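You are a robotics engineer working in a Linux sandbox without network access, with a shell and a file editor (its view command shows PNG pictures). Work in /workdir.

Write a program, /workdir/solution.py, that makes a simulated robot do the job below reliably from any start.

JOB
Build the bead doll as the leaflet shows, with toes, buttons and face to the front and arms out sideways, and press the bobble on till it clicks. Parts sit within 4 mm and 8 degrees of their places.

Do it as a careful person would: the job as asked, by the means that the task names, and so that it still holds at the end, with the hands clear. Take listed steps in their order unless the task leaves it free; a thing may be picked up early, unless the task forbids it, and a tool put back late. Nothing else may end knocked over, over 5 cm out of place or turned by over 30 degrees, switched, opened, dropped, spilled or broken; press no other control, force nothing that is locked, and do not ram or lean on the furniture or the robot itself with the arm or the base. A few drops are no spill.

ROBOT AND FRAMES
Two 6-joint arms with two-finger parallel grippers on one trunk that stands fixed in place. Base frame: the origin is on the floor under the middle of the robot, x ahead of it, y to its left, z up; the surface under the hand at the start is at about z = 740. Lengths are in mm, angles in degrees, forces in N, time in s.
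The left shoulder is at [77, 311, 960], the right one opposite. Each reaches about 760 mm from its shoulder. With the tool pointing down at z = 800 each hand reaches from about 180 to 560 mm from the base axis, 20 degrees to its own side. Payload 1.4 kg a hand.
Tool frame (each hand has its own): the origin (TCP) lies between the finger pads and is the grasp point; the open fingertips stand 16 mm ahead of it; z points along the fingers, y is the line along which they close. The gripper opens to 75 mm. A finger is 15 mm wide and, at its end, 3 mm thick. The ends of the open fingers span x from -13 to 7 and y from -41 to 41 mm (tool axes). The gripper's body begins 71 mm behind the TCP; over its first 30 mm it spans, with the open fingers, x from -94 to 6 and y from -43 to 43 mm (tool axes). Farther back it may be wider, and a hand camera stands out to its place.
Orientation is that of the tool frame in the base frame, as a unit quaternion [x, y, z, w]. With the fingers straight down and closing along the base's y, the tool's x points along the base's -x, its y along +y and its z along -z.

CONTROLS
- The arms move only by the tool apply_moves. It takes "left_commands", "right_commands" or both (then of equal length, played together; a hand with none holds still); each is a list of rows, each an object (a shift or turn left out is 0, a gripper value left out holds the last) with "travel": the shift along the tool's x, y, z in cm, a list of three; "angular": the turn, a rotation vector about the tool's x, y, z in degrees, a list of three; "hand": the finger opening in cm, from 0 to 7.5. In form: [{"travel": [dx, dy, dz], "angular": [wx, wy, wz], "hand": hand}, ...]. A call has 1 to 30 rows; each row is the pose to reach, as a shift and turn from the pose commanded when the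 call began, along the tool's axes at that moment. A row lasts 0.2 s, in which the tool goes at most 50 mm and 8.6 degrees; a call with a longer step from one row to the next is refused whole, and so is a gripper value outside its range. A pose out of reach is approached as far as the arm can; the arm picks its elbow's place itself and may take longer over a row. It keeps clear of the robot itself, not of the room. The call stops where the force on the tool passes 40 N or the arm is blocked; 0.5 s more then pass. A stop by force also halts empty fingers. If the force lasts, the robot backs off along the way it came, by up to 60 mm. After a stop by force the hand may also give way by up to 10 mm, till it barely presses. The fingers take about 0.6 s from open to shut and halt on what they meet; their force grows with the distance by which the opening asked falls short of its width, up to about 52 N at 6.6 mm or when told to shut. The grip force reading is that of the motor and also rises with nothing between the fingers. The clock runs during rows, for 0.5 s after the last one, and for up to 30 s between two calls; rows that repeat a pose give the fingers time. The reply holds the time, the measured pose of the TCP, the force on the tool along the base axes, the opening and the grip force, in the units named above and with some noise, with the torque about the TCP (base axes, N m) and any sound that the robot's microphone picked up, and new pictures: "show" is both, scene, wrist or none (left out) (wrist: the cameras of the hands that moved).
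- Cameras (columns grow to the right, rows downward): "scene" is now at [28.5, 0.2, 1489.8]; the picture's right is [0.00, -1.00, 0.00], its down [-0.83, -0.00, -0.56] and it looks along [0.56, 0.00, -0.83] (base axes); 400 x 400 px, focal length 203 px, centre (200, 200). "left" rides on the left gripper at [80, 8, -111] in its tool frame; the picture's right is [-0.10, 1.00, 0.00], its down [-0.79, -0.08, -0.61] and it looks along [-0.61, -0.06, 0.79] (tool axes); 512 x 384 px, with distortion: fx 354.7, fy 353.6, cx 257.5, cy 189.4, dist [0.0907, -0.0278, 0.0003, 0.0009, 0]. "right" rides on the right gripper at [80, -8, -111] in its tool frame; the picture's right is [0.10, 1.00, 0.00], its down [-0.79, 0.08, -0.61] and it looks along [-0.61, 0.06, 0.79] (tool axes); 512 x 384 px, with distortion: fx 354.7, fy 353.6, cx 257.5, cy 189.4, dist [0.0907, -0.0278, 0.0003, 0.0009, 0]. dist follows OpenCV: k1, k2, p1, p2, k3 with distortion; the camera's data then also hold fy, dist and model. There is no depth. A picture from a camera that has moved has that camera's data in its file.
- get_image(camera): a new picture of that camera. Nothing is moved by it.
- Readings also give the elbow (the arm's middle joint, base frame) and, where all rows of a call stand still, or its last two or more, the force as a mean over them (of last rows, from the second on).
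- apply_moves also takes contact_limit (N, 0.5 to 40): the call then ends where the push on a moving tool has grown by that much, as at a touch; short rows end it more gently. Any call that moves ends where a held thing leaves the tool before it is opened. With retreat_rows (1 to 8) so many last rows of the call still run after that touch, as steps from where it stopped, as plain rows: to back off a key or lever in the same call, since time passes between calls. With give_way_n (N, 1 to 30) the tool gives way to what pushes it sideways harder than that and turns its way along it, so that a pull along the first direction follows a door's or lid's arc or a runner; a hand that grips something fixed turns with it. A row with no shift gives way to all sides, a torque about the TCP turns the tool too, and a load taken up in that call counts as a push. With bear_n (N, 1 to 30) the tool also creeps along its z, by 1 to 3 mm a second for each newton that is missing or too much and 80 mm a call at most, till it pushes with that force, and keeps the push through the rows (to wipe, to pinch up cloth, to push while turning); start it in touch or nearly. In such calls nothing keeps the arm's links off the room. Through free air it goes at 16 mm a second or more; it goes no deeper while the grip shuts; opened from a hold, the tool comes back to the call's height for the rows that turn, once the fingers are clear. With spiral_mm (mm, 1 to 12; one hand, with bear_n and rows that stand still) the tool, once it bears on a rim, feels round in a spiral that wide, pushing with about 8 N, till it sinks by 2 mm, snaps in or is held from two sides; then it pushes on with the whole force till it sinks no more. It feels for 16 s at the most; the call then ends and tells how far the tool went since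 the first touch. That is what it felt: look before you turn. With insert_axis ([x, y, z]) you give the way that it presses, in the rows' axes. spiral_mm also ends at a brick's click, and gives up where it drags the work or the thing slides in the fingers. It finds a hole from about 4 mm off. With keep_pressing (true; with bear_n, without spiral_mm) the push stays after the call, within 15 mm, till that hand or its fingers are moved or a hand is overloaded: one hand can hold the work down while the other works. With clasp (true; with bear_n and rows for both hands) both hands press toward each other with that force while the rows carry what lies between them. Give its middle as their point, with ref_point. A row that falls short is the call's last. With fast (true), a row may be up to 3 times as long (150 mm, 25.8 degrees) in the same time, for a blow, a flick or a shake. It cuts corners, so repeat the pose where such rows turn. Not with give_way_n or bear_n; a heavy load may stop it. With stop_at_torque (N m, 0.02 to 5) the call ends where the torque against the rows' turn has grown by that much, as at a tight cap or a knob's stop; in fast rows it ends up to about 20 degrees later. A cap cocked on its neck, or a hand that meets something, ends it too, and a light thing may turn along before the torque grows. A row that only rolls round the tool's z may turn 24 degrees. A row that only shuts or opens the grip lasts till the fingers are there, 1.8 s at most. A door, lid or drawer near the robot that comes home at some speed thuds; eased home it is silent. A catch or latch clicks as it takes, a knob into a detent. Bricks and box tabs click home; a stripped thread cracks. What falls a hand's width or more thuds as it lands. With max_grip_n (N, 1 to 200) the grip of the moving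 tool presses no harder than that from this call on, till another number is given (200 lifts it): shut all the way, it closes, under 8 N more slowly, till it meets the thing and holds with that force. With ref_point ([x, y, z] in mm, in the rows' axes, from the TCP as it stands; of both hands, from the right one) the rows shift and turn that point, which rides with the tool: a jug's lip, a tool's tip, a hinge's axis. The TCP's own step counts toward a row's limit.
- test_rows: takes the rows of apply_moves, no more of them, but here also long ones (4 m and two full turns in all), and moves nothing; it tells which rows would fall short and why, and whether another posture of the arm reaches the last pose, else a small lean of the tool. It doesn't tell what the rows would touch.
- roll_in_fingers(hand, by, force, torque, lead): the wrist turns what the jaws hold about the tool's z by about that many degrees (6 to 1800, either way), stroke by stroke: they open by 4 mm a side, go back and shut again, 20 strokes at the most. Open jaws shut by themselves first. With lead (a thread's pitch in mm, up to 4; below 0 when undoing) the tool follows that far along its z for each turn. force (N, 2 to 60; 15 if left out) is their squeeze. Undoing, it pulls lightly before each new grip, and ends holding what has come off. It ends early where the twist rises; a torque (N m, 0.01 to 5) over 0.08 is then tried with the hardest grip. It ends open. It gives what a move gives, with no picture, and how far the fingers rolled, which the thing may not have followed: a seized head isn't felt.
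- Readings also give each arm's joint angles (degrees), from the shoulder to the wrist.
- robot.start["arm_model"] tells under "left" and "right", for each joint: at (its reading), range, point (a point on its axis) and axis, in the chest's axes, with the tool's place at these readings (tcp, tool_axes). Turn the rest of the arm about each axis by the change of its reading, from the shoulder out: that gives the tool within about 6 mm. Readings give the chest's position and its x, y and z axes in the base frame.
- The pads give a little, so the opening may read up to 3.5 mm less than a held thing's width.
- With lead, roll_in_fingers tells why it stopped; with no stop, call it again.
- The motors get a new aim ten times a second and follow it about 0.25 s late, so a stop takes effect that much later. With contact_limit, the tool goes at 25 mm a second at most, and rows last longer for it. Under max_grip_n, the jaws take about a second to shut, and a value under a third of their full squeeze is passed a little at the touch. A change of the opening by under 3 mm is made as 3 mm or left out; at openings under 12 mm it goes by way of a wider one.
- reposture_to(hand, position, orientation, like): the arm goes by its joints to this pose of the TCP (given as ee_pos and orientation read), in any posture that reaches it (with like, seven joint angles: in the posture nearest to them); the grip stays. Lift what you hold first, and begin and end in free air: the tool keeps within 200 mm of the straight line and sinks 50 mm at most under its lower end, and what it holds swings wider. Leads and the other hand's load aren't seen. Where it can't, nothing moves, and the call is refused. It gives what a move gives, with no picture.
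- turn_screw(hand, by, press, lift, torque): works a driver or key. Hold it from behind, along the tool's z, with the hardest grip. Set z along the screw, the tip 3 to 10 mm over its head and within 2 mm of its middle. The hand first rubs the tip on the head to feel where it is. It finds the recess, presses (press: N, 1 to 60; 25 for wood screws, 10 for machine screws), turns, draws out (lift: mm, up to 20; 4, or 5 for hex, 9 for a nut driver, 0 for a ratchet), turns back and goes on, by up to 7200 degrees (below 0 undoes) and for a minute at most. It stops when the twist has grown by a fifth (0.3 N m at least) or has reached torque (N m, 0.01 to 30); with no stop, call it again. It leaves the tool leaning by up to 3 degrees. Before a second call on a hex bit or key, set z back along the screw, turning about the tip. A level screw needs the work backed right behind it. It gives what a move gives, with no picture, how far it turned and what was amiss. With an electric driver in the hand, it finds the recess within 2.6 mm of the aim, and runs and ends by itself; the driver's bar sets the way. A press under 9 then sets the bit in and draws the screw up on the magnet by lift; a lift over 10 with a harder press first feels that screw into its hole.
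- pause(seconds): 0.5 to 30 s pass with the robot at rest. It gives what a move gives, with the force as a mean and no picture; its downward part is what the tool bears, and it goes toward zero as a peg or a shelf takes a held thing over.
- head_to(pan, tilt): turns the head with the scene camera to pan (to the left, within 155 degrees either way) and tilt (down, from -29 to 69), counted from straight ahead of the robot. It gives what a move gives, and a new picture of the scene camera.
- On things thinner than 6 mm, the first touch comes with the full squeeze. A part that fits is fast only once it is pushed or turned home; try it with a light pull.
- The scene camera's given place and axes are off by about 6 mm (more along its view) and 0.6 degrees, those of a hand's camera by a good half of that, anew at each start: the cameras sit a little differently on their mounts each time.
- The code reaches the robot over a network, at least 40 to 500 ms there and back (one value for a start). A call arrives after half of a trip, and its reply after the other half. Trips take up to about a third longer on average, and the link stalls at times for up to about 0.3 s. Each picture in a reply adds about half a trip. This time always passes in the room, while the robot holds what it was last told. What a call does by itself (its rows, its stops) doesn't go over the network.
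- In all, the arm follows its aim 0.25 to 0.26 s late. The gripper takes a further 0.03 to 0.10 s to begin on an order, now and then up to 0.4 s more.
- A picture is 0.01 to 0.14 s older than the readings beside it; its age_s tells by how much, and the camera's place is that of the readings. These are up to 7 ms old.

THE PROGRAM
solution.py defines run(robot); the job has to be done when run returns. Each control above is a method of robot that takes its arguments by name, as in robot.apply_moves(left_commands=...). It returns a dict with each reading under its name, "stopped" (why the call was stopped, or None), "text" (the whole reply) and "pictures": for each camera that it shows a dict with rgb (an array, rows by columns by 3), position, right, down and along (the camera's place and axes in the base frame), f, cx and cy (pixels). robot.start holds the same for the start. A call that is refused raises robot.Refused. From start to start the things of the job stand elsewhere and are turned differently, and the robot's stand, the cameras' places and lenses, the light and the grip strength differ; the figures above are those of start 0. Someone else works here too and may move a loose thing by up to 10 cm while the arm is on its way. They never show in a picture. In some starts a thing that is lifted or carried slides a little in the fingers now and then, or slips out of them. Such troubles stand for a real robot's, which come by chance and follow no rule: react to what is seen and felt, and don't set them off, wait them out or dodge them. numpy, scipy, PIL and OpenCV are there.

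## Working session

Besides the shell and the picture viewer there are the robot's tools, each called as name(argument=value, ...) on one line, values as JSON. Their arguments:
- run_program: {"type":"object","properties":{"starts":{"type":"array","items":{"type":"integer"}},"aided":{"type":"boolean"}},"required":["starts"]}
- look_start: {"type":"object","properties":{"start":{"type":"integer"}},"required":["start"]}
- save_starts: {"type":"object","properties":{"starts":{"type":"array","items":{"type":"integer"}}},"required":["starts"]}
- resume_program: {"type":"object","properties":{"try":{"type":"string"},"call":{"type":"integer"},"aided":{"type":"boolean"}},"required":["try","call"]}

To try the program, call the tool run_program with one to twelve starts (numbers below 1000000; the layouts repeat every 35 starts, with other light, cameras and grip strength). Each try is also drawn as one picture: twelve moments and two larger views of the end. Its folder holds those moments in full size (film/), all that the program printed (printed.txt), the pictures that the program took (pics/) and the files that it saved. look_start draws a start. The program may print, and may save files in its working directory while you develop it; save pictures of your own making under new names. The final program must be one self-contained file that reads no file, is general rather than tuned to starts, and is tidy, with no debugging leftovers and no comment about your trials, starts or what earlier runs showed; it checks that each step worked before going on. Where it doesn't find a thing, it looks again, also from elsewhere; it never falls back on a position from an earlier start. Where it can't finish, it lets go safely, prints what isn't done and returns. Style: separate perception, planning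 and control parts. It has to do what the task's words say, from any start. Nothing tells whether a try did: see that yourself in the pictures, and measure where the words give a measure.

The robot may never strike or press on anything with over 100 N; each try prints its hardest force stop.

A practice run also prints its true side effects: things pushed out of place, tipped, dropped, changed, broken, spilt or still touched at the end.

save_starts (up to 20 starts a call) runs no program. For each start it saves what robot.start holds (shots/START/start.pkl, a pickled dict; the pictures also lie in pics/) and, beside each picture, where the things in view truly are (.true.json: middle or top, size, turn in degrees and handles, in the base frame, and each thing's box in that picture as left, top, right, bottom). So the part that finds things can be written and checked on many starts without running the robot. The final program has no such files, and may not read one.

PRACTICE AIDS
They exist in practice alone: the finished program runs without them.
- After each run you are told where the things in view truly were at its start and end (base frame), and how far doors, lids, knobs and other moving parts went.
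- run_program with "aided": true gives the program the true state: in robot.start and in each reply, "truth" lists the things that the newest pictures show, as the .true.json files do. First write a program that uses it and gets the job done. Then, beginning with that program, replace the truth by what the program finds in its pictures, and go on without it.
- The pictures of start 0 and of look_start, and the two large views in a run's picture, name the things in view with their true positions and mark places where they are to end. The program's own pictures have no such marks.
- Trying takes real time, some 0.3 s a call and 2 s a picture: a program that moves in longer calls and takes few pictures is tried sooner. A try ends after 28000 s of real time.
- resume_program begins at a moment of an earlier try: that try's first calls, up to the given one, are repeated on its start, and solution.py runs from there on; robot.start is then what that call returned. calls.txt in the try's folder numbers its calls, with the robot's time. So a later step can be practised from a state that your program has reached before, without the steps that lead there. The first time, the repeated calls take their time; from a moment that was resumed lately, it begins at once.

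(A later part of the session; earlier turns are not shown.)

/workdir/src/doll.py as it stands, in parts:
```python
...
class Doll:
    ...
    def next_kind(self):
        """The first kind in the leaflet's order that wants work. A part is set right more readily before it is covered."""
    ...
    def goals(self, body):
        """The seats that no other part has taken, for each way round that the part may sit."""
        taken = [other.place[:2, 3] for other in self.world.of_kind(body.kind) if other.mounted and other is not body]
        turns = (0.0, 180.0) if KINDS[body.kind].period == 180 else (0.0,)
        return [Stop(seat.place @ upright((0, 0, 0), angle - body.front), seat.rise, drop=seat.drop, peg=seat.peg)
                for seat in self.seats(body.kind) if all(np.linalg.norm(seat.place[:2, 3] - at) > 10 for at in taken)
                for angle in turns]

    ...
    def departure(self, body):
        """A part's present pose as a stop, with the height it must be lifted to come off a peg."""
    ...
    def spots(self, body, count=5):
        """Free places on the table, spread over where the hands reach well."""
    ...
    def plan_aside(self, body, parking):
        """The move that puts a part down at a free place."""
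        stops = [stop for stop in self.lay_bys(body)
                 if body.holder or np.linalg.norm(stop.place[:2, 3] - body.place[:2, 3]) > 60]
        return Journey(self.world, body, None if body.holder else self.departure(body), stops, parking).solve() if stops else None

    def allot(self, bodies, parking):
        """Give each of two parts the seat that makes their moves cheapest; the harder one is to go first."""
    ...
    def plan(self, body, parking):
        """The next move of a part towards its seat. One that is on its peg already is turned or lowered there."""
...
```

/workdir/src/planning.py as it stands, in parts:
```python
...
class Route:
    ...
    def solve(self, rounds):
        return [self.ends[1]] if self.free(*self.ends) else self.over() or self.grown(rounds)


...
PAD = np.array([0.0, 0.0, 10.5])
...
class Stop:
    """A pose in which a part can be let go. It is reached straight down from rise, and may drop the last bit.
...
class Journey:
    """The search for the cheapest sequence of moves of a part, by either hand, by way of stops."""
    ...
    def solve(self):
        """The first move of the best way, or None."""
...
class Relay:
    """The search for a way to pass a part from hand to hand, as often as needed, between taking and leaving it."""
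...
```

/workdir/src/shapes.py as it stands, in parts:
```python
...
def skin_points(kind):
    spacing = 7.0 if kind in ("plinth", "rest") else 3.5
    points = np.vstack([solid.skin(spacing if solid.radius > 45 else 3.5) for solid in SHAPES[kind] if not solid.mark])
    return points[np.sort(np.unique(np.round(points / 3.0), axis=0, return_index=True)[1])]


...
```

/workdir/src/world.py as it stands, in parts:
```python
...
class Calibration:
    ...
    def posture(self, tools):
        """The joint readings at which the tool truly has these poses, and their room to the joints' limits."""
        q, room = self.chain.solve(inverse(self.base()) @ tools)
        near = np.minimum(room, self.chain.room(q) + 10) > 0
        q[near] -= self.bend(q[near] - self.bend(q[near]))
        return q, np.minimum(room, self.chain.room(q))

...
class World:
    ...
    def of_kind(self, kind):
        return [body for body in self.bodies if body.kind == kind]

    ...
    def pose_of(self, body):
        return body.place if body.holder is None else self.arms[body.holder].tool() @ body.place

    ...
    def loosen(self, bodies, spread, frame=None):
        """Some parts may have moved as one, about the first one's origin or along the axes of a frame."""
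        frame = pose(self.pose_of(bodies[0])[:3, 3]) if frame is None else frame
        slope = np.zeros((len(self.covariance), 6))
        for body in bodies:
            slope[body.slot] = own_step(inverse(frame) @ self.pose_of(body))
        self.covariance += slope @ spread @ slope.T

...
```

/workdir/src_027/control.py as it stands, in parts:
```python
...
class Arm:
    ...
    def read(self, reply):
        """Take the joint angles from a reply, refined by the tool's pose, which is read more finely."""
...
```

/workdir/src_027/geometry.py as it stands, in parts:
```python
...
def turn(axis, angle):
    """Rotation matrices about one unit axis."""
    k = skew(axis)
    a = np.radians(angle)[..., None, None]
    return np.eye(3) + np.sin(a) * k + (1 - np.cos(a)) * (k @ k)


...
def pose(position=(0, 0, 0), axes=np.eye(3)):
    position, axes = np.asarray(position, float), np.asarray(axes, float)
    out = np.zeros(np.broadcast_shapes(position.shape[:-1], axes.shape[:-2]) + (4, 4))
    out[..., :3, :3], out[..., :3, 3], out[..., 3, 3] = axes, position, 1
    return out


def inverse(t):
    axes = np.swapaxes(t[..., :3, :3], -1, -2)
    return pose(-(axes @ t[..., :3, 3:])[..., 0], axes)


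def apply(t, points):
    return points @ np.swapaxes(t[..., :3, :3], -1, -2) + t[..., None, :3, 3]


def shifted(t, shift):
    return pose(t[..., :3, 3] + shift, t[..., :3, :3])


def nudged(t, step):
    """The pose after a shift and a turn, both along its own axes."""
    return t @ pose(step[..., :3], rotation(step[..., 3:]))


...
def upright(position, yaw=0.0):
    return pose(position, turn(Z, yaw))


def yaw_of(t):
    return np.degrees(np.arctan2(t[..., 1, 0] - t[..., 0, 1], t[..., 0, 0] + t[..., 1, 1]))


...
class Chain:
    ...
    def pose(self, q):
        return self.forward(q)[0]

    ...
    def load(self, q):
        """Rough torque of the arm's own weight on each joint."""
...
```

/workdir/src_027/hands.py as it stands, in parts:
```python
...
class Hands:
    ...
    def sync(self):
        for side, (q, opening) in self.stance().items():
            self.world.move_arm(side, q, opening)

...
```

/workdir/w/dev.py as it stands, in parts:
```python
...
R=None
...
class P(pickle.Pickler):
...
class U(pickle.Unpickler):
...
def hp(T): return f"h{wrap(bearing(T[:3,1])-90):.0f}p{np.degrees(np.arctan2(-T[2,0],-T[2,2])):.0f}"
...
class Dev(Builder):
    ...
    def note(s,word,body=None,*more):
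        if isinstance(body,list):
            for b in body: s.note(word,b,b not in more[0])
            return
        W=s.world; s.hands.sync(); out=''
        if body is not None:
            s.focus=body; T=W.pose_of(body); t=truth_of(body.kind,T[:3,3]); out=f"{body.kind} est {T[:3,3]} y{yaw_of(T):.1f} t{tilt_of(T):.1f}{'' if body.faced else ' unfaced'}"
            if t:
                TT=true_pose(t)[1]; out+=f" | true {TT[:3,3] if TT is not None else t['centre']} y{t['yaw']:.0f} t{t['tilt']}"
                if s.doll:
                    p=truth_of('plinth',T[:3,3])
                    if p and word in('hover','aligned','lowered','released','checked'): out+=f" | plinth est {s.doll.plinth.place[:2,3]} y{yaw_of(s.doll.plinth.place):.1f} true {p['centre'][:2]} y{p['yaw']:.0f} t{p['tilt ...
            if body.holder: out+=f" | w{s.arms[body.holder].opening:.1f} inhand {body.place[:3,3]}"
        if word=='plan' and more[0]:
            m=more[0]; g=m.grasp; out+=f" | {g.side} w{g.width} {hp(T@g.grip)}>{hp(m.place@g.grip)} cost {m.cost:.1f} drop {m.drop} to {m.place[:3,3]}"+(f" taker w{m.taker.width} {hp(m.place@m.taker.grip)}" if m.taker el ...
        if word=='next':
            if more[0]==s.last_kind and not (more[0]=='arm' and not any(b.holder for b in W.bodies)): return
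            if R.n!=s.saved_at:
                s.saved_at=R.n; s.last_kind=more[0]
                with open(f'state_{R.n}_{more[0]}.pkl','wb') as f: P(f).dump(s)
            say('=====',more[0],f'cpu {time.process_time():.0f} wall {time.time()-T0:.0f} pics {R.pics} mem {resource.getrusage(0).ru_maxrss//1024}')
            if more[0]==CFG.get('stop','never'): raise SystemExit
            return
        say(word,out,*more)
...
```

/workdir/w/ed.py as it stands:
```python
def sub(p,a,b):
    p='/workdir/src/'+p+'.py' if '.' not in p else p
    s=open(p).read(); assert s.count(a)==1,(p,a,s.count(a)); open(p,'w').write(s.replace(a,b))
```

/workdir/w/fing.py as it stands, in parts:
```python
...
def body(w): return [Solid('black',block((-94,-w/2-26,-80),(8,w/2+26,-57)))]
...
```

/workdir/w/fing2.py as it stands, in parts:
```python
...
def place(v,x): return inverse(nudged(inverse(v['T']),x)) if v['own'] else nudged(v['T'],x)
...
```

View /workdir/w/a.png

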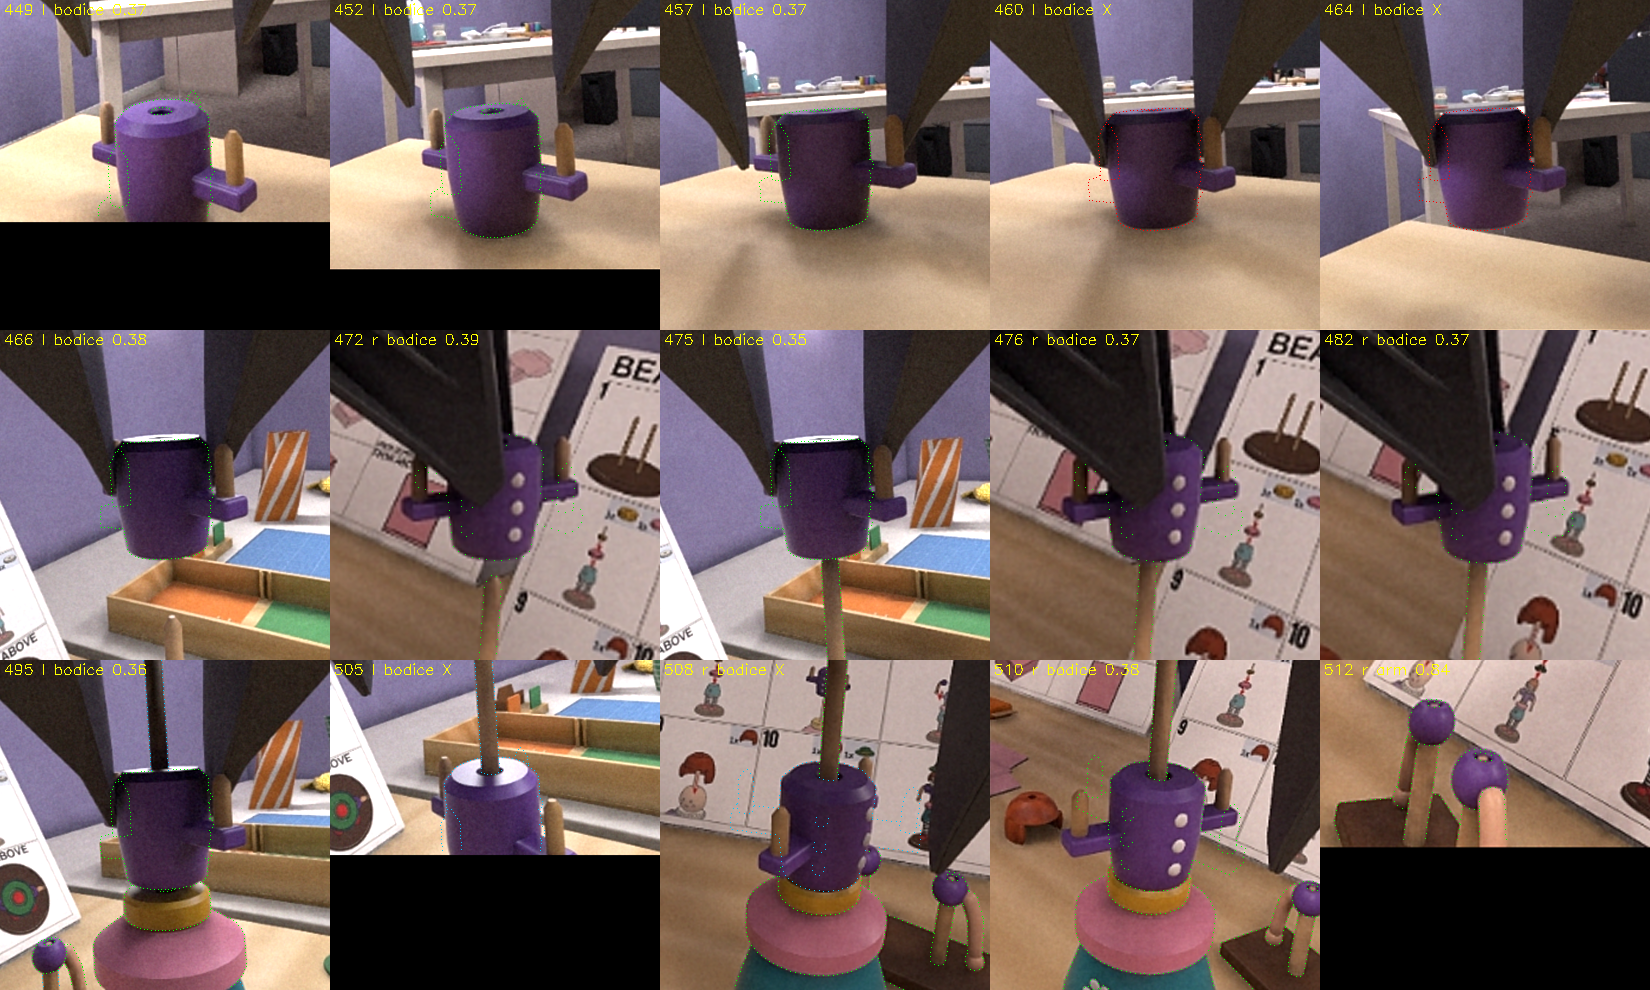

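```bash
cd /workdir/w; export OMP_NUM_THREADS=1 OPENBLAS_NUM_THREADS=1; for f in ../runs/029_start24/state_*; do echo $f; done | sort -t_ -k3 -n | tr '\n' ' '; python - <<'E'
from armdbg import *
for f in sorted(glob.glob('/workdir/runs/029_start24/state_*'),key=lambda f:int(f.split('state_')[1].split('_')[0])):
    B=dev.U(open(f,'rb')).load(); b=B.world.of_kind('bodice')[0]; print(f.split('/')[-1],b.place[:3,3],round(yaw_of(b.place)),b.faced,b.votes.max().round(1),YAWS[b.votes.argmax()],b.examined,len(b.seen_from))
E
cat ../src/planning.py
```

```text
../runs/029_start24/state_34_shoe.pkl ../runs/029_start24/state_141_stocking.pkl ../runs/029_start24/state_264_skirt.pkl ../runs/029_start24/state_319_flounce.pkl ../runs/029_start24/state_384_sash.pkl ../runs/029_start24/state_442_bodice.pkl ../runs/029_start24/state_510_arm.pkl state_34_shoe.pkl [ 401.8 -179.6  740. ] 119 False 1.5 180.0 False 5
state_141_stocking.pkl [ 401.4 -178.9  740. ] -62 True 2.7 284.0 False 14
state_264_skirt.pkl [ 401.5 -178.7  740. ] -137 True 16.1 0.0 False 28
state_319_flounce.pkl [ 401.6 -178.7  739.9] -137 True 16.1 0.0 False 28
state_384_sash.pkl [ 401.6 -178.6  739.9] -137 True 16.1 0.0 False 31
state_442_bodice.pkl [ 401.5 -178.5  739.9] -137 True 18.1 0.0 False 34
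state_510_arm.pkl [461.   75.7 871.1] -49 True 3.4 4.0 True 44
from world import *
from scipy.spatial import cKDTree
from scipy.spatial.distance import cdist
import heapq
# ---- begin
# ======================================================================================
# Planning, part 1: free space and ways through it. The robot is a set of balls (x, y, z, radius).
# ======================================================================================
def balls(points, radius):
    points = np.reshape(points, (-1, 3))
    return np.c_[points, np.full(len(points), radius)]


def thinned(points, spacing):
    return points[np.unique(np.round(points / spacing), axis=0, return_index=True)[1]]


@lru_cache(None)
def finger_balls():
    tip, root = finger_shape(0)[2:]
    return np.vstack([balls(thinned(tip.skin(2.5), 1.8), 0.8), balls(thinned(root.skin(4.5), 4.5), 1.6)])


def hand_balls(side, opening, fine=True):
    camera, half = np.array(CAMERA_BOX[side]), opening / 2
    body = [balls([(-44, 0, z) for z in range(-110, -200, -22)], 36), balls(camera, 22),
            balls(np.linspace((-10, 0, -122), camera, 5), 16)]
    if not fine:
        return np.vstack([*body, *[balls([(x, sign * (half + y), z) for sign in (-1, 1)], radius) for x, y, z, radius in
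                                   ((-5, 2, 2, 17), (-18, 8, -28, 30), (-15, 12, -68, 32), (-70, 12, -70, 34))]])
    finger = finger_balls() + [0, half, 0, 0]
    palm = [(x, y, -77) for x in np.linspace(-88, 0, 9) for y in np.linspace(-half - 19, half + 19, 9)]
    return np.vstack([finger, finger * [1, -1, 1, 1], balls(palm, 13), *body])


def link_balls(arm, q):
    """Balls along the arm, from the foot of its shoulder to the wrist."""
    _, points, axes = arm.chain.forward(q + arm.bend(q))
    foot, shoulder, elbow, knuckle = np.moveaxis(points[..., :4, :], -2, 0)
    wrist, swing = apply(arm.chain.pose(q + arm.bend(q)), np.array([[-44, 0, -166.3]]))[..., 0, :], axes[..., 4, :]
    centres = [foot - 50 * Z, foot, *np.linspace(shoulder, elbow, 7), *np.linspace(elbow, knuckle, 7)[1:],
               (knuckle + wrist) / 2 + 45 * swing, wrist + 60 * swing, wrist]
    return apply(arm.base(), np.stack(centres, -2)), np.array([62] * 3 + [46] * 6 + [42] * 6 + [38] * 3)


class Space:
    """What one arm has to keep clear of: the parts, the furniture, and the robot itself."""

    AROUND = turn(Z, np.arange(0.0, 360.0, 10.0))[:, :2, 0]
    # The links of one arm keep this much farther from the other arm than their balls tell.
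    BERTH = np.r_[np.full(15, 24.0), 12, 12, 12]

    def __init__(self, world, side, without=(), other_posture=None):
        self.side, self.arm = side, world.arms[side]
        standing = [body for body in world.bodies if body.holder != side and body not in without]
        self.tree = cKDTree(np.vstack([np.zeros(3), *[apply(world.pose_of(body), skin_points(body.kind))
                                                      for body in standing]]))
        corners = [world.pose_of(body)[:2, 3] for body in world.bodies] + [(60, 300), (60, -300), (420, 0)]
        self.extent = (np.array(corners) @ self.AROUND.T).max(0)
        other = world.arms[opposite(side)]
        q = other.q if other_posture is None else other_posture
        hand, (links, radii) = hand_balls(opposite(side), other.opening, False), link_balls(other, q)
        self.other = np.vstack([apply(other.tool(q), hand[:, :3]), links]), np.r_[hand[:, 3], radii + self.BERTH]

    def room_gaps(self, points, radii):
        """Clearance to what is not modelled: the leaflet leans back behind the parts, and the robot's stand is near."""
        x, y, z = np.moveaxis(points, -1, 0)
        outside = (points[..., :2] @ self.AROUND.T - self.extent).max(-1)
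        leaflet = np.maximum(0.84 * (75 + 0.65 * (z - TABLE) - outside), z - 1040)
        stand = np.hypot(np.maximum(x - 159, 0), np.maximum(z - 856, 0))
        stand = np.minimum(stand, np.maximum(x - 50, np.abs(y) - 130)) - radii
        return np.minimum(leaflet - radii, np.maximum(stand - 10, stand / 5)).min(-1)

    def limbs(self, q, opening):
        """For each posture: the centres of the balls of the hand and then of the arm, and their radii."""
        hand, (links, radii) = hand_balls(self.side, opening, False), link_balls(self.arm, q)
        return apply(self.arm.tool(q), hand[:, :3]), hand[:, 3], links, radii

    def apart(self, q, opening):
        """For each posture: the clearance to the other arm."""
        hand, hand_radii, links, radii = self.limbs(q, opening)
        radii = np.r_[hand_radii, (radii + self.BERTH)[8:]]
        return self.between(np.concatenate([hand, links[:, 8:]], 1), radii, *self.other)

    def gaps(self, q, opening, load=None, reach=16.0):
        """For each posture: the clearance of the arm and its load to the parts, up to reach, and to the table."""
        fine, (hand, hand_radii, links, link_radii) = hand_balls(self.side, opening), self.limbs(q, opening)
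        if load is not None:
            fine = np.vstack([fine, balls(apply(load.place, thinned(skin_points(load.kind), 4.0)), 1.5)])
        body, radii = np.concatenate([hand, links[:, 8:]], 1), np.r_[hand_radii, link_radii[8:]]
        gaps = np.minimum(self.room_gaps(body, radii), self.apart(q, opening) - 12)
        own = np.linalg.norm(hand[:, :, None] - links[:, None, :8], axis=-1) - hand_radii[:, None] - link_radii[:8]
        gaps = np.minimum(np.minimum(gaps, own.min((1, 2)) - 4), reach)
        points = apply(self.arm.tool(q), fine[:, :3])
        for group, sizes in ((points[:, fine[:, 3] < 5], fine[fine[:, 3] < 5, 3]),
                             (points[:, fine[:, 3] >= 5], fine[fine[:, 3] >= 5, 3] + 4), (links[:, 8:], link_radii[8:] + 5)):
            live = gaps > 0
            distance = self.tree.query(group[live], distance_upper_bound=reach + sizes.max())[0]
            gaps[live] = np.minimum(gaps[live], (distance - sizes).min(1, initial=reach))
        low = np.minimum((points[..., 2] - (fine[:, 3] + 6) * (fine[:, 3] > 5)).min(1), (links[..., 2] - link_radii).min(1))
        return gaps, low - TABLE

    @staticmethod
    def between(points, radii, others, other_radii):
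        distance = cdist(points.reshape(-1, 3), others).reshape(len(points), -1, len(others))
        return (distance - radii[:, None] - other_radii).min((1, 2))


class Route:
    """The search for a way from one posture to another through free air. The clearance has to grow with the
    distance from both ends, once that is more than narrow. Away from the ends the way keeps to a height."""

    def __init__(self, space, ends, opening, load, narrow, height):
        self.space, self.arm, self.ends, self.opening, self.load = space, space.arm, np.array(ends), opening, load
        self.narrow, self.height, self.chance = narrow, height, np.random.default_rng(0)
        self.end_gaps, self.tools = self.gaps(self.ends), self.arm.tool(self.ends)

    @staticmethod
    def length(a, b):
        return np.linalg.norm((a - b) * [7, 8, 6, 4, 3, 1.5], axis=-1)

    def gaps(self, q):
        return np.minimum(*self.space.gaps(q, self.opening, self.load, 25.0))

    def high(self, q):
        at, tips = self.arm.tool(q)[:, :3, 3], self.tools[:, :3, 3]
        ramps = tips[:, 2] - 12 + 0.7 * np.maximum(cdist(at[:, :2], tips[:, :2]) - 25, 0)
        return at[:, 2] > np.minimum(ramps.min(1), TABLE + self.height)

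    def needed(self, q):
        beyond = np.maximum(self.length(q[:, None], self.ends) - self.narrow, 0)
        return np.minimum(20, (self.end_gaps - 2 + 0.05 * beyond).min(1))

    def free(self, a, b):
        way = np.linspace(b, a, int(self.length(a, b) / 14) + 2)
        return self.high(way).all() and all((self.gaps(way[k::4]) >= self.needed(way[k::4])).all()
                                            for k in range(min(4, len(way))))

    def over(self):
        """A way by one or two postures above the ends, or None."""
        backs = unit(np.cross(Z, self.tools[:, :3, 1]))
        nodes, room = self.arm.posture(np.vstack([shifted(self.tools, Z * up + backs * back) for back in (0, 60)
                                                  for up in (0, 45, 90, 135, 180) if up or back]))
        nodes, known = np.vstack([self.ends, nodes[(room > 2) & self.high(nodes) & (self.gaps(nodes) > 20)]]), {}
        lengths = self.length(nodes[:, None], nodes)
        totals = lengths[0, 2:, None] + 0.8 * lengths[2:, 2:] + lengths[1, 2:]
        for a, b in np.array(np.unravel_index(totals.ravel().argsort(), totals.shape)).T + 2:
            edges = [(0, a), (1, b), (a, b)][:2 + (a != b)]
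            if all(known.get(edge, True) for edge in edges):
                for edge in edges:
                    known[edge] = edge in known or self.free(*nodes[list(edge)])
                    if not known[edge]:
                        break
                else:
                    return [nodes[a], nodes[b], self.ends[1]][int(a == b):]

    def grown(self, rounds):
        """A way by two random trees that grow towards each other, or None."""
        def nearest(tree, q):
            return tree[self.length(np.array([branch[-1] for branch in tree]), q).argmin()]

        trees = [[[end]] for end in self.ends]
        for count in range(rounds):
            own, other = trees[count % 2], trees[1 - count % 2]
            aside = self.chance.uniform(0.3, 1.8) * self.chance.normal([0, -12, -12, 0, 0, 0], [12, 12, 14, 20, 20, 20])
            target = own[0][0] + self.chance.uniform(-0.2, 1.0) * (other[0][0] - own[0][0]) + aside
            target = np.clip(target, self.arm.chain.low + 3, self.arm.chain.high - 3)
            branch = nearest(own, target)
            step = branch[-1] + (target - branch[-1]) * min(1, self.chance.uniform(40, 260) / self.length(target, branch[-1]))
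            if self.free(branch[-1], step):
                own.append([*branch, step])
                meeting = nearest(other, step)
                if self.free(step, meeting[-1]):
                    return self.shortened((own[-1] + meeting[::-1])[::1 - count % 2 * 2])

    def shortened(self, way):
        if len(way) < 3:
            return way[1:]
        skip = next((k for k in range(len(way) - 1, 1, -1) if self.free(way[0], way[k])), 1)
        return [way[skip], *self.shortened(way[skip:])]

    def solve(self, rounds):
        return [self.ends[1]] if self.free(*self.ends) else self.over() or self.grown(rounds)


def viewpoints(world, side, other_posture, targets, across=None, facing=None, near=190.0):
    """Postures from which a hand's camera sees some points well, each with a cost. The line of sight is to be
    at right angles to across, or opposite to facing, if these are given."""
    arm, space, middle = world.arms[side], Space(world, side, (), other_posture), targets.mean(0)
    grid = np.meshgrid(np.arange(0, 360, 15.0), [-30, -15, 0, 15, 30, 45, 60], [22.0, 33.0], [-18.0, 0.0, 18.0],
                       near + np.array([0, 35, 70, 110, 160]))
    heading, pitch, ahead, aside, distance = (values.ravel() for values in grid)
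    axes = tool_axes(heading, pitch)
    sight = (axes @ turn(Y, -ahead) @ turn(X, aside))[:, :, 2]
    cameras = middle - distance[:, None] * sight
    q, room = arm.posture(pose(cameras - axes @ arm.mount()[:3, 3], axes))
    cost = (distance / 100 + np.abs(aside) / 60 + ((sight[:, 2] + 0.5) / 0.35) ** 2 + np.clip(12 - room, 0, 12) / 12
            + np.linalg.norm(q - arm.q, axis=1) / 400)
    if across is not None:
        cost += 3 * (unit(sight[:, :2]) @ unit(across[:2])) ** 2
    if facing is not None:
        cost += 3 * (1 + unit(sight[:, :2]) @ unit(facing[:2]))
    usable = np.flatnonzero((room > 4) & ((ahead < 30) | (aside == 0)))
    usable = usable[np.argsort(cost[usable])][:400]
    other = world.arms[opposite(side)]
    screens = [(other.tool(other_posture), finger_shape(round(other.opening)) + palm_shape(round(other.opening)))]
    screens += [(pose(), [STAND])]
    screens += [(body.place, bulk(body.kind)) for body in world.bodies
                if not body.holder and 45 < np.linalg.norm(body.place[:3, 3] - middle) < 130]
    found = []
    for batch in np.array_split(usable, len(usable) // 40 + 1):
        for k in batch[np.minimum(*space.gaps(q[batch], OPEN)) > 14] if len(batch) else ():
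            offsets = targets - cameras[k]
            hit = cast([(shifted(place, -cameras[k]), solids) for place, solids in screens], unit(offsets))[0]
            hidden = np.mean(hit < np.linalg.norm(offsets, axis=1) - 3)
            found.append((cost[k] + 5 * hidden + max(0, 60 - space.apart(q[k][None], OPEN)[0]) / 15, k))
        if len(found) > 25:
            break
    return [(cost, side, q[k]) for cost, k in sorted(found)[:4]]


# ======================================================================================
# Planning, part 2: grips, and the fewest moves that bring a part to where it belongs
# ======================================================================================
PAD = np.array([0.0, 0.0, 10.5])
AZIMUTHS = np.arange(0.0, 360.0, 10.0)

# A way to grip: the point between the pads, the width there, the height under which the fingertips may not go,
# how far the fingers may close off the part's x (or y), a lean of the axis that is gripped round, how far the
# fingers stay back, and a cost.
Hold = namedtuple("Hold", "centre width floor off_x off_y lean back cost", defaults=(0, 180, -1, 0, 0, 0))
HOLDS = {
    "shoe": [Hold((0, 0, 8), 20.4, 0, 20), Hold((0, -9.7, 6), 39.8, 0, -1, 0, cost=1.5),
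             Hold((0, 0, 8), 21.0, 0, 40, cost=8.0)],
    "stocking": [Hold((0, 0, 24), 18), Hold((0, 0, 11), 18, cost=3.0), Hold((0, 0, 33), 18, cost=3.0)],
    "skirt": [Hold((0, 0, 100), 5.8), Hold((0, 0, 125), 5.8, cost=0.4)],
    "flounce": [Hold((0, 0, 4), 49.7)],
    "sash": [Hold((0, 0, 4), 28.4)],
    "bodice": [Hold((0, 0, 25), 30.8, 0, -1, 50)],
    "arm": [Hold((0, 0, 7.4), 19.2, -9, -1, 40), Hold((0, 0, 7.4), 14.8, -99, 0, lean=90, back=1, cost=1.5),
            Hold((0, 0, 7.4), 17.2, -99, 30, lean=90, back=1, cost=6.0),
            Hold((3, 0, 7.4), 25.5, 0, 40, cost=4.0),
            Hold((18, 0, -15.6), 8.4, -99, lean=-9.3, back=2, cost=1.5),
            Hold((18.9, 0, -21), 8.4, -99, lean=-9.3, back=2, cost=1.5),
< truncated lines 252-255 >
..., 45.8, 0, 20), Hold((0, 0, 22), 44.4, 16, cost=2.0)],
    "hat": [Hold((0, 0, 10), 29.6, 3), Hold((0, 0, 1), 54, -9, cost=6.0)],
    "bobble": [Hold((0, 0, 8.5), 19.4)],
}


class Grips:
    """Poses of the tool in a part's frame, by column (a hold and a pitch) and azimuth."""

    def __init__(self, kind, pitches):
        tools, self.widths, costs = [], [], []
        tree, top = cKDTree(skin_points(kind)), skin_points(kind)[:, 2].max()
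        for hold in HOLDS[kind]:
            off_x = np.abs(AZIMUTHS % 180 - 90)
            allowed = (off_x <= hold.off_x) | (90 - off_x <= hold.off_y)
            hand = hand_balls("left", hold.width + 9)
            for pitch in pitches:
                tool = pose(hold.centre, turn(Y, hold.lean) @ tool_axes(AZIMUTHS, pitch)) @ pose(-PAD - hold.back * Z)
                tips = apply(tool[0], np.array([(x, 0, FINGER[0][0]) for x in FINGER[0][1:3]]))[:, 2]
                tool = shifted(tool, Z * max(0, hold.floor + 1.8 - tips.min()) * (-45 < pitch < 75))
                tool = shifted(tool, Z * min(0, top - 1.8 - tips.max()) * (not -135 < pitch < 135))
                gaps = (tree.query(apply(tool, hand[:, :3]), distance_upper_bound=45)[0] - hand[:, 3]).min(1)
                tools.append(tool)
                self.widths.append(hold.width)
                costs.append(np.where(allowed & (gaps > 1.0), hold.cost + 2 / np.maximum(gaps, 0.1) - 0.5, np.inf))
        self.tools, self.costs = np.array(tools), np.array(costs)


@lru_cache(None)
def grips(kind, all_round):
    return Grips(kind, np.r_[np.arange(-180.0, 180.0, 10.0) if all_round else np.arange(-30.0, 71.0, 10.0), 45, 55, 57.5])


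class Stop:
    """A pose in which a part can be let go. It is reached straight down from rise, and may drop the last bit.
    A peg is given as the part that it belongs to and the height of its tip."""

    def __init__(self, place, rise=35.0, cost=0.0, drop=0.0, peg=None):
        self.place, self.rise, self.cost, self.drop, self.peg = place, rise, cost, drop, peg

    def shares_peg(self, other):
        return bool(self.peg and other.peg and self.peg[0] is other.peg[0]
                    and np.linalg.norm(self.place[:2, 3] - other.place[:2, 3]) < 8)


Grasp = namedtuple("Grasp", "cost side grip width")
# A move ends at a stop, or in the air where the other hand takes the part with its own grasp.
Move = namedtuple("Move", "cost grasp place stop drop taker", defaults=(None, 0.0, None))


class Journey:
    """The search for the cheapest sequence of moves of a part, by either hand, by way of stops."""

    LEG = 6.0

    def __init__(self, world, body, start, goals, parking):
        self.world, self.body, self.round = world, body, not KINDS[body.kind].period
        self.spaces = [Space(world, side, [body], parking[opposite(side)]) for side in SIDES]
        table = grips(body.kind, body.fallen or body.kind == "arm")
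        self.tools, self.widths, self.grip_costs = table.tools, np.array(table.widths), table.costs
        if body.holder:
            self.tools = np.vstack([self.tools, (upright((0, 0, 0), AZIMUTHS) @ inverse(body.place))[None]])
            self.widths = np.r_[self.widths, body.width]
            self.grip_costs = np.vstack([self.grip_costs, np.where((AZIMUTHS == 0) | self.round, 0, np.inf)])
        # An arm that is held askew by its limb binds on a peg.
        self.skews = (self.tools[..., 0, 1] / 0.55) ** 4 * (self.widths[:, None] < 9) * (body.kind == "arm")
        self.start, self.goals = start, goals
        self.stops, self.costs, self.drops, self.checked = [], {}, {}, {}
        self.add([start] * bool(start) + goals)

    def add(self, stops):
        """Cost of each grip of each hand at these stops, as far as reach and earlier trouble go."""
        for stop in stops:
            tools = stop.place @ self.tools
            costs = np.full((2, *self.grip_costs.shape), np.inf)
            likely = np.isfinite(self.grip_costs) & (tools[..., 2, 2] < 0.05) & (np.abs(tools[..., 2, 1]) < 0.45)
            tools = tools[likely]
            pitch = np.degrees(np.arctan2(-tools[:, 2, 0], -tools[:, 2, 2]))
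            for k, space in enumerate(self.spaces):
                room = space.arm.posture(np.array([shifted(tools, Z * h) for h in (0, stop.rise + 8)]))[1].min(0)
                cost = (self.grip_costs[likely] + ((pitch - 25) / 55) ** 2) / 2 + 8 / np.maximum(room, 1)
                cost += self.skews[likely] * (4.0 if stop is self.start else 2.0) * bool(stop.peg)
                for side, tool in self.body.troubles:
                    cost += 3.0 * (side == space.side) * (np.abs((tools - tool)[:, :3] * [1, 1, 1, 0.008]).max((1, 2)) < 0.4)
                costs[k][likely] = np.where(room > (2.5 if self.body.holder else 4), cost, np.inf)
            self.stops.append(stop)
            self.costs[stop], self.drops[stop] = costs, np.zeros(costs.shape)
            self.checked[stop] = ~np.isfinite(costs)

    def check(self, stop, side, column):
        """Add the cost of tight room, for all azimuths of one column."""
        space, picked = self.spaces[side], (side, column, ~self.checked[stop][side, column])
        tools = (stop.place @ self.tools[column])[picked[2]]
        heights = np.r_[np.arange(0, stop.drop + 1, 12.0), stop.drop + min(stop.rise, 20)]
        q = space.arm.posture(np.vstack([shifted(tools, Z * height) for height in heights]))[0]
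        gaps, table = (values.reshape(len(heights), -1) for values in space.gaps(q, self.widths[column] + 4, reach=10.0))
        gaps = np.minimum.accumulate(np.where(table > 0.6, gaps, 0)[::-1])[::-1][:-1]
        extra = np.where(gaps > 0.7, 4 / np.maximum(gaps, 0.1) + heights[:-1, None] / 25, np.inf)
        self.costs[stop][picked] += extra.min(0)
        self.drops[stop][picked] = heights[extra.argmin(0)]
        self.checked[stop][side, column] = True

    def exact(self, stop):
        for side, column in np.argwhere(~self.checked[stop].all(-1)):
            self.check(stop, side, column)
        return self.costs[stop]

    def cheapest(self):
        """The best way by the costs known so far, as (stop, index of the grip) for each taking and leaving."""
        full = np.array([self.costs[stop] for stop in self.stops])
        costs = (full.min(-1, keepdims=True) if self.round else full).reshape(len(self.stops), -1)
        own = np.array([stop.cost for stop in self.stops])
        remaining, onward = np.where([stop in self.goals for stop in self.stops], own, np.inf), {}
        for _ in range(5 if len(self.stops) > len(self.goals) + 1 - bool(self.body.holder) else 0):
            arriving = costs + remaining[:, None]
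            leaving = costs + arriving.min(0) + self.LEG + own[:, None]
            for k in np.flatnonzero(leaving.min(1) < remaining - 1e-6):
                if self.stops[k] not in (self.start, *self.goals):
                    remaining[k], onward[k] = leaving[k].min(), leaving[k].argmin()
        arriving = costs + remaining[:, None]
        shape = (*full.shape[1:3], 1 if self.round else len(AZIMUTHS))
        if self.start:
            grip = (costs[0] + arriving.min(0)).argmin()
            total, visits = costs[0, grip] + arriving[:, grip].min(), [(0, grip)]
        else:
            grip = np.ravel_multi_index((SIDES.index(self.body.holder), shape[1] - 1, 0), shape)
            total, visits = arriving[:, grip].min(), []
        while np.isfinite(total):
            k = arriving[:, grip].argmin()
            visits.append((k, grip))
            if k not in onward:
                break
            grip = onward[k]
            visits.append((k, grip))
        indices = [(self.stops[k], *np.unravel_index(grip, shape)) for k, grip in visits]
        return total, [(stop, (side, column, self.costs[stop][side, column].argmin() if self.round else azimuth))
                       for stop, side, column, azimuth in indices]

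    def solve(self):
        """The first move of the best way, or None."""
        while True:
            total, visits = self.cheapest()
            if not np.isfinite(total):
                return None
            unchecked = [(stop, index) for stop, index in visits if not self.checked[stop][index]]
            for stop, index in unchecked:
                if not self.checked[stop][index]:
                    self.check(stop, *index[:2])
            if not unchecked:
                break
        (_, taken), (stop, left) = visits[0], visits[bool(self.start)]
        grip = self.tools[taken[1:]] if self.start else inverse(self.body.place)
        place = stop.place @ self.tools[left[1:]] @ inverse(grip)
        return Move(total, Grasp(0.0, SIDES[left[0]], grip, self.widths[left[1]]), place, stop, self.drops[stop][left])


@lru_cache(None)
def swept_hand(width):
    """A hand that opens from a width to let a part go: a tree of its fingers' points, and its larger balls."""
    finger = thinned(finger_balls()[finger_balls()[:, 2] > -40, :3], 3.0)
    points = [(finger + Y * (width + slack) / 2) * [1, sign, 1] for sign in (-1, 1) for slack in (0, Relay.SLACK)]
    large = np.vstack([hand_balls(side, width + Relay.SLACK, False) for side in SIDES])
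    return cKDTree(np.vstack(points)), large[large[:, 2] < -50]


class Relay:
    """The search for a way to pass a part from hand to hand, as often as needed, between taking and leaving it."""

    SLACK, STAND_OFF, PASS = 16.0, 72.0, 5.5

    def __init__(self, journey):
        self.journey, self.world, self.body = journey, journey.world, journey.body
        self.chance = np.random.default_rng(len(self.body.troubles))

    def some(self, costs, count):
        """So many cheap grasps for each hand, with some variety."""
        grasps = []
        for side, table in zip(SIDES, costs):
            order = (table + self.chance.uniform(0, 2.5, table.shape)).argsort(None)[:count]
            grasps += [Grasp(table[k], side, self.journey.tools[k], self.journey.widths[k[0]])
                       for k in zip(*np.unravel_index(order, table.shape)) if np.isfinite(table[k])]
        return grasps

    def crowding(self, a, b):
        """The cost of the tight room between two hands that hold the part at once."""
        relative = inverse(a.grip) @ b.grip
        (tree, large), (other_tree, other_large) = swept_hand(a.width), swept_hand(b.width)
        if Space.between(apply(relative, other_large[:, :3])[None], other_large[:, 3], large[:, :3], large[:, 3]) < 15:
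            return np.inf
        hand, other = (hand_balls(grasp.side, grasp.width + self.SLACK, False) for grasp in (a, b))
        back = pose(-self.STAND_OFF * Z)
        for apart in (relative @ back, inverse(back) @ relative):
            if Space.between(apply(apart, other[:, :3])[None], other[:, 3], hand[:, :3], hand[:, 3]) < 21:
                return np.inf
        gap = min(tree.query(apply(relative, other_tree.data), distance_upper_bound=14)[0].min(), 14) - 1
        return 14 / gap + relative[2, 2] / 2 - 0.5 if gap > 3 else np.inf

    def meeting(self, a, b):
        """A pose of the part in which both hands get at it with room to spare, or None."""
        places = pose(self.chance.uniform((280, -140, 880), (480, 220, 1100), (6000, 3)),
                      Rotation.from_quat(self.chance.normal(size=(6000, 4))).as_matrix())
        places = places[np.linalg.norm(places[:, :2, 3] - self.world.of_kind("plinth")[0].place[:2, 3], axis=1) > 100]
        q, room = zip(*[self.world.arms[grasp.side].posture(places @ grasp.grip @ pose(-back * Z))
                        for grasp in (a, b) for back in (0, self.STAND_OFF)])
        room = np.min(room, 0)
        for k in np.argsort(places[:, 2, 3] / 25 - np.minimum(room, 22))[:25]:
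            ways = [Space(self.world, grasp.side, [self.body], other[k]).gaps(own[k][None], grasp.width + self.SLACK)
                    for grasp, own, other in ((a, q[1], q[2]), (b, q[3], q[0])) if room[k] > 8]
            if ways and np.min(ways) > 7:
                return places[k]

    def grasps(self):
        """Grasps to take the part with, to pass it on with, and to leave it with."""
        journey, body = self.journey, self.body
        known = slice(None, -1 if body.holder else None)
        if body.holder:
            takes = [Grasp(0.0, body.holder, inverse(body.place), body.width)]
        else:
            takes = self.some(journey.exact(journey.start), 30)
        ends = np.min([journey.exact(goal)[:, known] for goal in journey.goals], 0)
        leaves = self.some(ends.min(-1, keepdims=True) + 0 * AZIMUTHS if journey.round else ends, 60)
        middles = []
        for width in np.unique(journey.widths[known]):
            costs = np.where(journey.widths[known, None] == width, journey.grip_costs[known] / 2, np.inf)
            middles += self.some([costs] * 2, 45)
        return takes, middles, leaves

    def cheapest(self, nodes, takes, leaves, links):
        """The cheapest chain of grasps by their numbers, and its cost. Links are costed only when it matters."""
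        sides, axes = np.array([node.side for node in nodes]), np.array([node.grip[:3, 2] for node in nodes])
        ahead = np.full(len(nodes), self.PASS + min(nodes[k].cost for k in leaves))
        ahead[leaves], settled = 0, set()
        queue = sorted((nodes[k].cost + ahead[k], True, (k,)) for k in takes)
        while queue:
            total, costed, chain = heapq.heappop(queue)
            last, link = chain[-1], chain[-2:]
            if last in settled or not np.isfinite(total):
                continue
            if not costed:
                if link not in links:
                    links[link] = self.crowding(*(nodes[k] for k in link))
                heapq.heappush(queue, (total + links[link], True, chain))
            elif last in leaves:
                return total, chain
            else:
                settled.add(last)
                for k in np.flatnonzero((sides != sides[last]) & (axes @ axes[last] < 0.15)):
                    if k not in takes:
                        heapq.heappush(queue, (total - ahead[last] + self.PASS + nodes[k].cost + ahead[k], False, (*chain, k)))
        return np.inf, ()

    def solve(self):
        """The first move of the cheapest chain of grasps in which the hands can meet, or None."""
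        takes, middles, leaves = self.grasps()
        nodes, links, places = [*takes, *middles, *leaves], {}, {}
        for _ in range(50 if takes and leaves else 0):
            total, chain = self.cheapest(nodes, range(len(takes)), range(len(nodes) - len(leaves), len(nodes)), links)
            if not chain:
                return None
            for link in zip(chain, chain[1:]):
                if link not in places:
                    places[link] = self.meeting(*(nodes[k] for k in link))
                if places[link] is None:
                    links[link] = np.inf
                    break
            else:
                return Move(total, nodes[chain[0]], places[chain[:2]], taker=nodes[chain[1]])
```

```bash
cd /workdir/w; export OMP_NUM_THREADS=1 OPENBLAS_NUM_THREADS=1; python - <<'E'
s=open('dev.py').read()
s=s.replace("        if word=='next':\n","        if word=='plan' and more and not more[0] and not os.path.exists(f'none_{R.n}.pkl'):\n            with open(f'none_{R.n}.pkl','wb') as f: P(f).dump(s)\n        if word=='next':\n",1)
open('dev.py','w').write(s)
E
cat > pert.py <<'E'
from armdbg import *
import copy
B0=dev.U(open(sys.argv[1],'rb')).load()
rng=np.random.default_rng(0)
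kind,bodies=B0.doll.next_kind()
if kind=='arm' and len(bodies)==2 and bodies[0].seat is None: B0.doll.allot(bodies,B0.hands.parking); kind,bodies=B0.doll.next_kind()
m=B0.doll.plan(bodies[0],B0.hands.parking); g=m.grasp; print(kind,g.side,g.width,hp(bodies[0].place@g.grip),m.cost,m.taker and m.taker.width)
i=B0.world.bodies.index(bodies[0])
for k in range(6):
    B=copy.deepcopy(B0); W=B.world; b=W.bodies[i]; side=g.side
    q=W.arms[side].posture((shifted(b.place@g.grip,35*Z))[None])[0][0]; B.arms[side].q=q; B.arms[side].opening=g.width; B.hands.sync()
    b.holder=side; b.width=g.width; b.aloft=True; b.lay=b.place[:3,:3]; d=rng.normal(0,[.7,.2,.7,1,2,1])*(k>0)
    b.place=pose(PAD)@nudged(np.eye(4),d)@pose(-PAD)@inverse(g.grip)
    t=time.time(); J=Journey(W,b,None,B.doll.goals(b),B.hands.parking); a=J.solve(); r=Relay(J).solve(); l=B.doll.plan_aside(b,B.hands.parking)
    print(d,*[x and round(float(x.cost),1) for x in (a,r,l)],len(B.doll.spots(b)),f'{time.time()-t:.0f}s')
E
python pert.py ../runs/029_start24/state_510_arm.pkl & python pert.py ../runs/029_start16/state_34_shoe.pkl; wait; sed -n 250,256p ../src/planning.py
```

```text
shoe right 20.4 h11p45 2.8159065213451173 None
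[ 0. -0.  0.  0. -0.  0.] 2.1 None 0.6 5 2s
[ 0.9  0.2 -0.5 -1.3 -1.2  0. ] 5.7 None 0.6 5 2s
[-1.6 -0.  -0.9 -0.7 -1.1 -0.3] None None None 5 2s
[ 0.3  0.2 -0.1  1.4 -1.3  0.4] 1.8 None 0.6 5 2s
[ 0.6  0.  -0.5 -0.9 -0.9  0.2] 5.3 None 0.6 5 2s
[-0.7 -0.  -0.1  0.5  0.4  0.4] 2.6 None 0.6 5 2s
arm right 8.4 h78p53 8.196370956151222 None
[ 0. -0.  0.  0. -0.  0.] 2.6 14.5 None 5 4s
[ 0.9  0.2 -0.5 -1.3 -1.2  0. ] 3.0 14.8 None 5 4s
[-1.6 -0.  -0.9 -0.7 -1.1 -0.3] 2.7 14.5 None 5 4s
[ 0.3  0.2 -0.1  1.4 -1.3  0.4] 2.5 14.8 None 5 4s
[ 0.6  0.  -0.5 -0.9 -0.9  0.2] 2.9 14.8 None 5 4s
[-0.7 -0.  -0.1  0.5  0.4  0.4] 2.5 14.5 None 5 4s
    "bobble": [Hold((0, 0, 8.5), 19.4)],
}


class Grips:
    """Poses of the tool in a part's frame, by column (a hold and a pitch) and azimuth."""
```

```bash
cd /workdir/w; export OMP_NUM_THREADS=1 OPENBLAS_NUM_THREADS=1; awk '/^\[547\]/{f=1} f' ../runs/029_start33/log.txt | grep -E 'look|=====' | cut -c1-150 | head -30; awk '/^\[510\]/{f=1} f' ../runs/029_start24/log.txt | grep -E 'look|=====' | cut -c1-150 | head -20; python - <<'E'
from armdbg import *
for f in sorted(glob.glob('/workdir/runs/029_start33/state_*'),key=lambda f:int(f.split('state_')[1].split('_')[0]))[-3:]:
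    B=dev.U(open(f,'rb')).load(); b=B.world.of_kind('bodice')[0]; print(f.split('/')[-1],b.place[:3,3],round(yaw_of(b.place)),b.faced,b.votes.max().round(1),YAWS[b.votes.argmax()],b.votes[[0,45]],b.examined,len(b.seen_from))
E
```

```text
[547]    look left bodi.59 
[547] ===== arm cpu 107 wall 1032 pics 128 mem 414
[547] ===== arm cpu 107 wall 1032 pics 128 mem 414
[547] ===== arm cpu 114 wall 1039 pics 128 mem 414
[549]    look left skir.82 wig.89 plin.70 shoe.65 shoe.88 ruff.76 stoc.92 stoc.85 rest.68 arm.84 arm.73 
[549] ===== arm cpu 115 wall 1045 pics 129 mem 414
[551]    look left skir.68 hat.94 wig.86 bodi.83 plin.63 flou.91 sash.74 shoe.81 ruff.75 stoc.94 stoc.87 rest.72 arm.82 arm.76 
[554]    look left wig.78 plin.71 rest.79 arm.59 arm.71 
[558]    look left wig.75 plin.78 rest.77 arm.68 
[561]    look left wig.64 plin.88 rest.75 arm.59 
[564]    look left wig.64 plin.67 bobb.94 rest.70 arm.71 arm.53 
[568]    look left wig.78 plin.60 shoe.81 bobb.94 rest.67 arm.75 arm.82 
[570]    look left arm.70 
[574]    look right skir.63 wig.75 bodi.70 plin.77 flou.84 sash.86 shoe.70 shoe.43 ruff.80 stoc.88 arm.86 
[579]    look right skir.71 wig.82 bodi.74 plin.90 flou.86 sash.84 shoe.79 shoe.43 ruff.82 stoc.91 arm.87 
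[582]    look right skir.71 wig.84 bodi.69 plin.88 flou.84 sash.86 shoe.76 shoe.50 ruff.89 stoc.89 arm.57 
[586]    look right skir.68 wig.84 bodi.69 plin.90 flou.86 sash.88 shoe.76 shoe.46 ruff.89 stoc.87 arm.77 
[597]    look right skir.72 wig.85 bodi.70 plin.90 flou.85 sash.88 shoe.77 shoe.54 ruff.82 stoc.89 arm.80 
[510]    look right skir.75 wig.89 bodi.38 plin.96 flou.89 sash.86 ruff.74 rest.77 arm.76 arm.82 
[510] ===== arm cpu 85 wall 983 pics 120 mem 264
[510] ===== arm cpu 85 wall 983 pics 120 mem 264
[510] ===== arm cpu 98 wall 996 pics 120 mem 266
[510] ===== arm cpu 98 wall 996 pics 120 mem 266
[512]    look right skir.54 wig.87 bodi.59 flou.85 sash.48 rest.88 arm.79 arm.84 
[515]    look right skir.44 wig.90 plin.68 flou.69 rest.72 arm.90 arm.80 
[520]    look right wig.90 plin.70 rest.75 arm.67 
[526]    look right wig.93 plin.63 rest.77 
[531]    look right wig.91 plin.64 rest.79 arm.87 arm.53 
[543]    look right wig.90 plin.55 rest.65 
[551]    look right wig.93 rest.84 arm.76 
state_477_bodice.pkl [418.7  19.2 740. ] -141 True 36.2 0.0 [36.2 -7.4] False 49
state_547_arm.pkl [363.3 173.9 871.2] -54 True 4.2 248.0 [2.4 0. ] True 14
state_549_arm.pkl [363.3 174.2 871.3] -54 True 4.2 248.0 [2.4 0. ] True 14
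```

```bash
cd /workdir/w; export OMP_NUM_THREADS=1 OPENBLAS_NUM_THREADS=1; python - <<'E'
from ed import sub
sub('scene','''        """Turn a part's frame to its front once the votes agree on it."""
        by_shape = body.kind == "bodice" and not body.faced and body.votes.max() < 2.5
''','''        """Turn a part's frame to its front once the votes agree on it. The bodice's shape leaves only two ways."""
        by_shape = body.kind == "bodice"
''')
sub('scene','''            if not body.faced or votes[best] > votes[[-1, 0, 1]].max() + 2:
''','''            if not body.faced or votes[best] > votes[[-1, 0, 1]].max() + 2:
''')
sub('scene','''        lying, angles = body.kind == "arm" and body.fallen and not body.holder, np.linspace(-48, 48, 9)
''','''        lying, angles = body.kind == "arm" and body.fallen and not body.holder, np.linspace(-48, 48, 9)
        most = {"arm": 48, "bodice": 84, "shoe": 180}[body.kind]
''')
sub('scene','''        else:
            turns = np.vstack([turn(axis, angles) for axis in [Z, body.place[1, :3]][:1 + bool(body.holder)]])
''','''        else:
            turns = turn(Z, np.arange(-most, most + 1, 12.0))
            turns = np.vstack([turns, turn(body.place[1, :3], angles)]) if body.holder else turns
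''')
sub('scene','''            self.world.loosen([body], doubt, self.world.pose_of(body) @ core)
        return''','''            self.world.loosen([body], doubt, self.world.pose_of(body) @ core)
            if body.kind == "bodice" and abs(yaw_of(best[1])) > 50:
                body.votes, body.faced, body.examined = 0 * body.votes, False, False
        return''')
sub('planning','''        heights = np.r_[np.arange(0, stop.drop + 1, 12.0), stop.drop + min(stop.rise, 20)]
''','''        short = [2.0, 4.0] * bool(self.body.holder)
        heights = np.r_[0, short, np.arange(12, stop.drop + 1, 12.0), max(stop.drop + min(stop.rise, 20), 4)]
''')
sub('planning','''        extra = np.where(gaps > 0.7, 4 / np.maximum(gaps, 0.1) + heights[:-1, None] / 25, np.inf)
''','''        falls = (heights * np.where(heights < 5, 1.2, 0.04))[:-1, None]
        extra = np.where(gaps > 0.7, 4 / np.maximum(gaps, 0.1) + falls, np.inf)
''')
sub('doll','''        return Journey(self.world, body, None if body.holder else self.departure(body), stops, parking).solve() if stops else None
''','''        if not body.holder:
            return Journey(self.world, body, self.departure(body), stops, parking).solve() if stops else None
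        held = pose(axes=self.world.pose_of(body)[:3, :3])
        held = shifted(held, Z * (1 - apply(held, skin_points(body.kind))[:, 2].min()))
        stops += [Stop(upright((*spot, TABLE), yaw) @ held, cost=20.0, drop=24.0)
                  for spot in self.spots(body) for yaw in np.arange(0.0, 360.0, 30.0)]
        return Journey(self.world, body, None, stops, parking).solve() if stops else None
''')
sub('doll','''        """The move that puts a part down at a free place."""''','''        """The move that puts a part down at a free place; at need just as it is held."""''')
E
grep -n "max(stop.drop" ../src/planning.py
python pert.py ../runs/029_start24/state_510_arm.pkl & python pert.py ../runs/029_start16/state_34_shoe.pkl; wait
```

```text
342:        heights = np.r_[0, short, np.arange(12, stop.drop + 1, 12.0), max(stop.drop + min(stop.rise, 20), 4)]
shoe right 20.4 h11p45 2.8159065213451173 None
[ 0. -0.  0.  0. -0.  0.] 2.1 None 0.6 5 3s
[ 0.9  0.2 -0.5 -1.3 -1.2  0. ] 9.2 None 0.6 5 3s
[-1.6 -0.  -0.9 -0.7 -1.1 -0.3] 5.3 None 3.0 5 3s
[ 0.3  0.2 -0.1  1.4 -1.3  0.4] 2.1 None 0.6 5 3s
[ 0.6  0.  -0.5 -0.9 -0.9  0.2] 9.0 None 0.6 5 3s
[-0.7 -0.  -0.1  0.5  0.4  0.4] 2.6 None 0.6 5 3s
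arm right 8.4 h78p53 8.196370956151222 None
[ 0. -0.  0.  0. -0.  0.] 2.6 14.5 20.6 5 7s
[ 0.9  0.2 -0.5 -1.3 -1.2  0. ] 3.0 14.8 20.6 5 7s
[-1.6 -0.  -0.9 -0.7 -1.1 -0.3] 2.7 14.5 21.1 5 7s
[ 0.3  0.2 -0.1  1.4 -1.3  0.4] 2.5 14.8 20.6 5 7s
[ 0.6  0.  -0.5 -0.9 -0.9  0.2] 2.9 14.8 20.6 5 7s
[-0.7 -0.  -0.1  0.5  0.4  0.4] 2.5 14.5 20.6 5 7s
```

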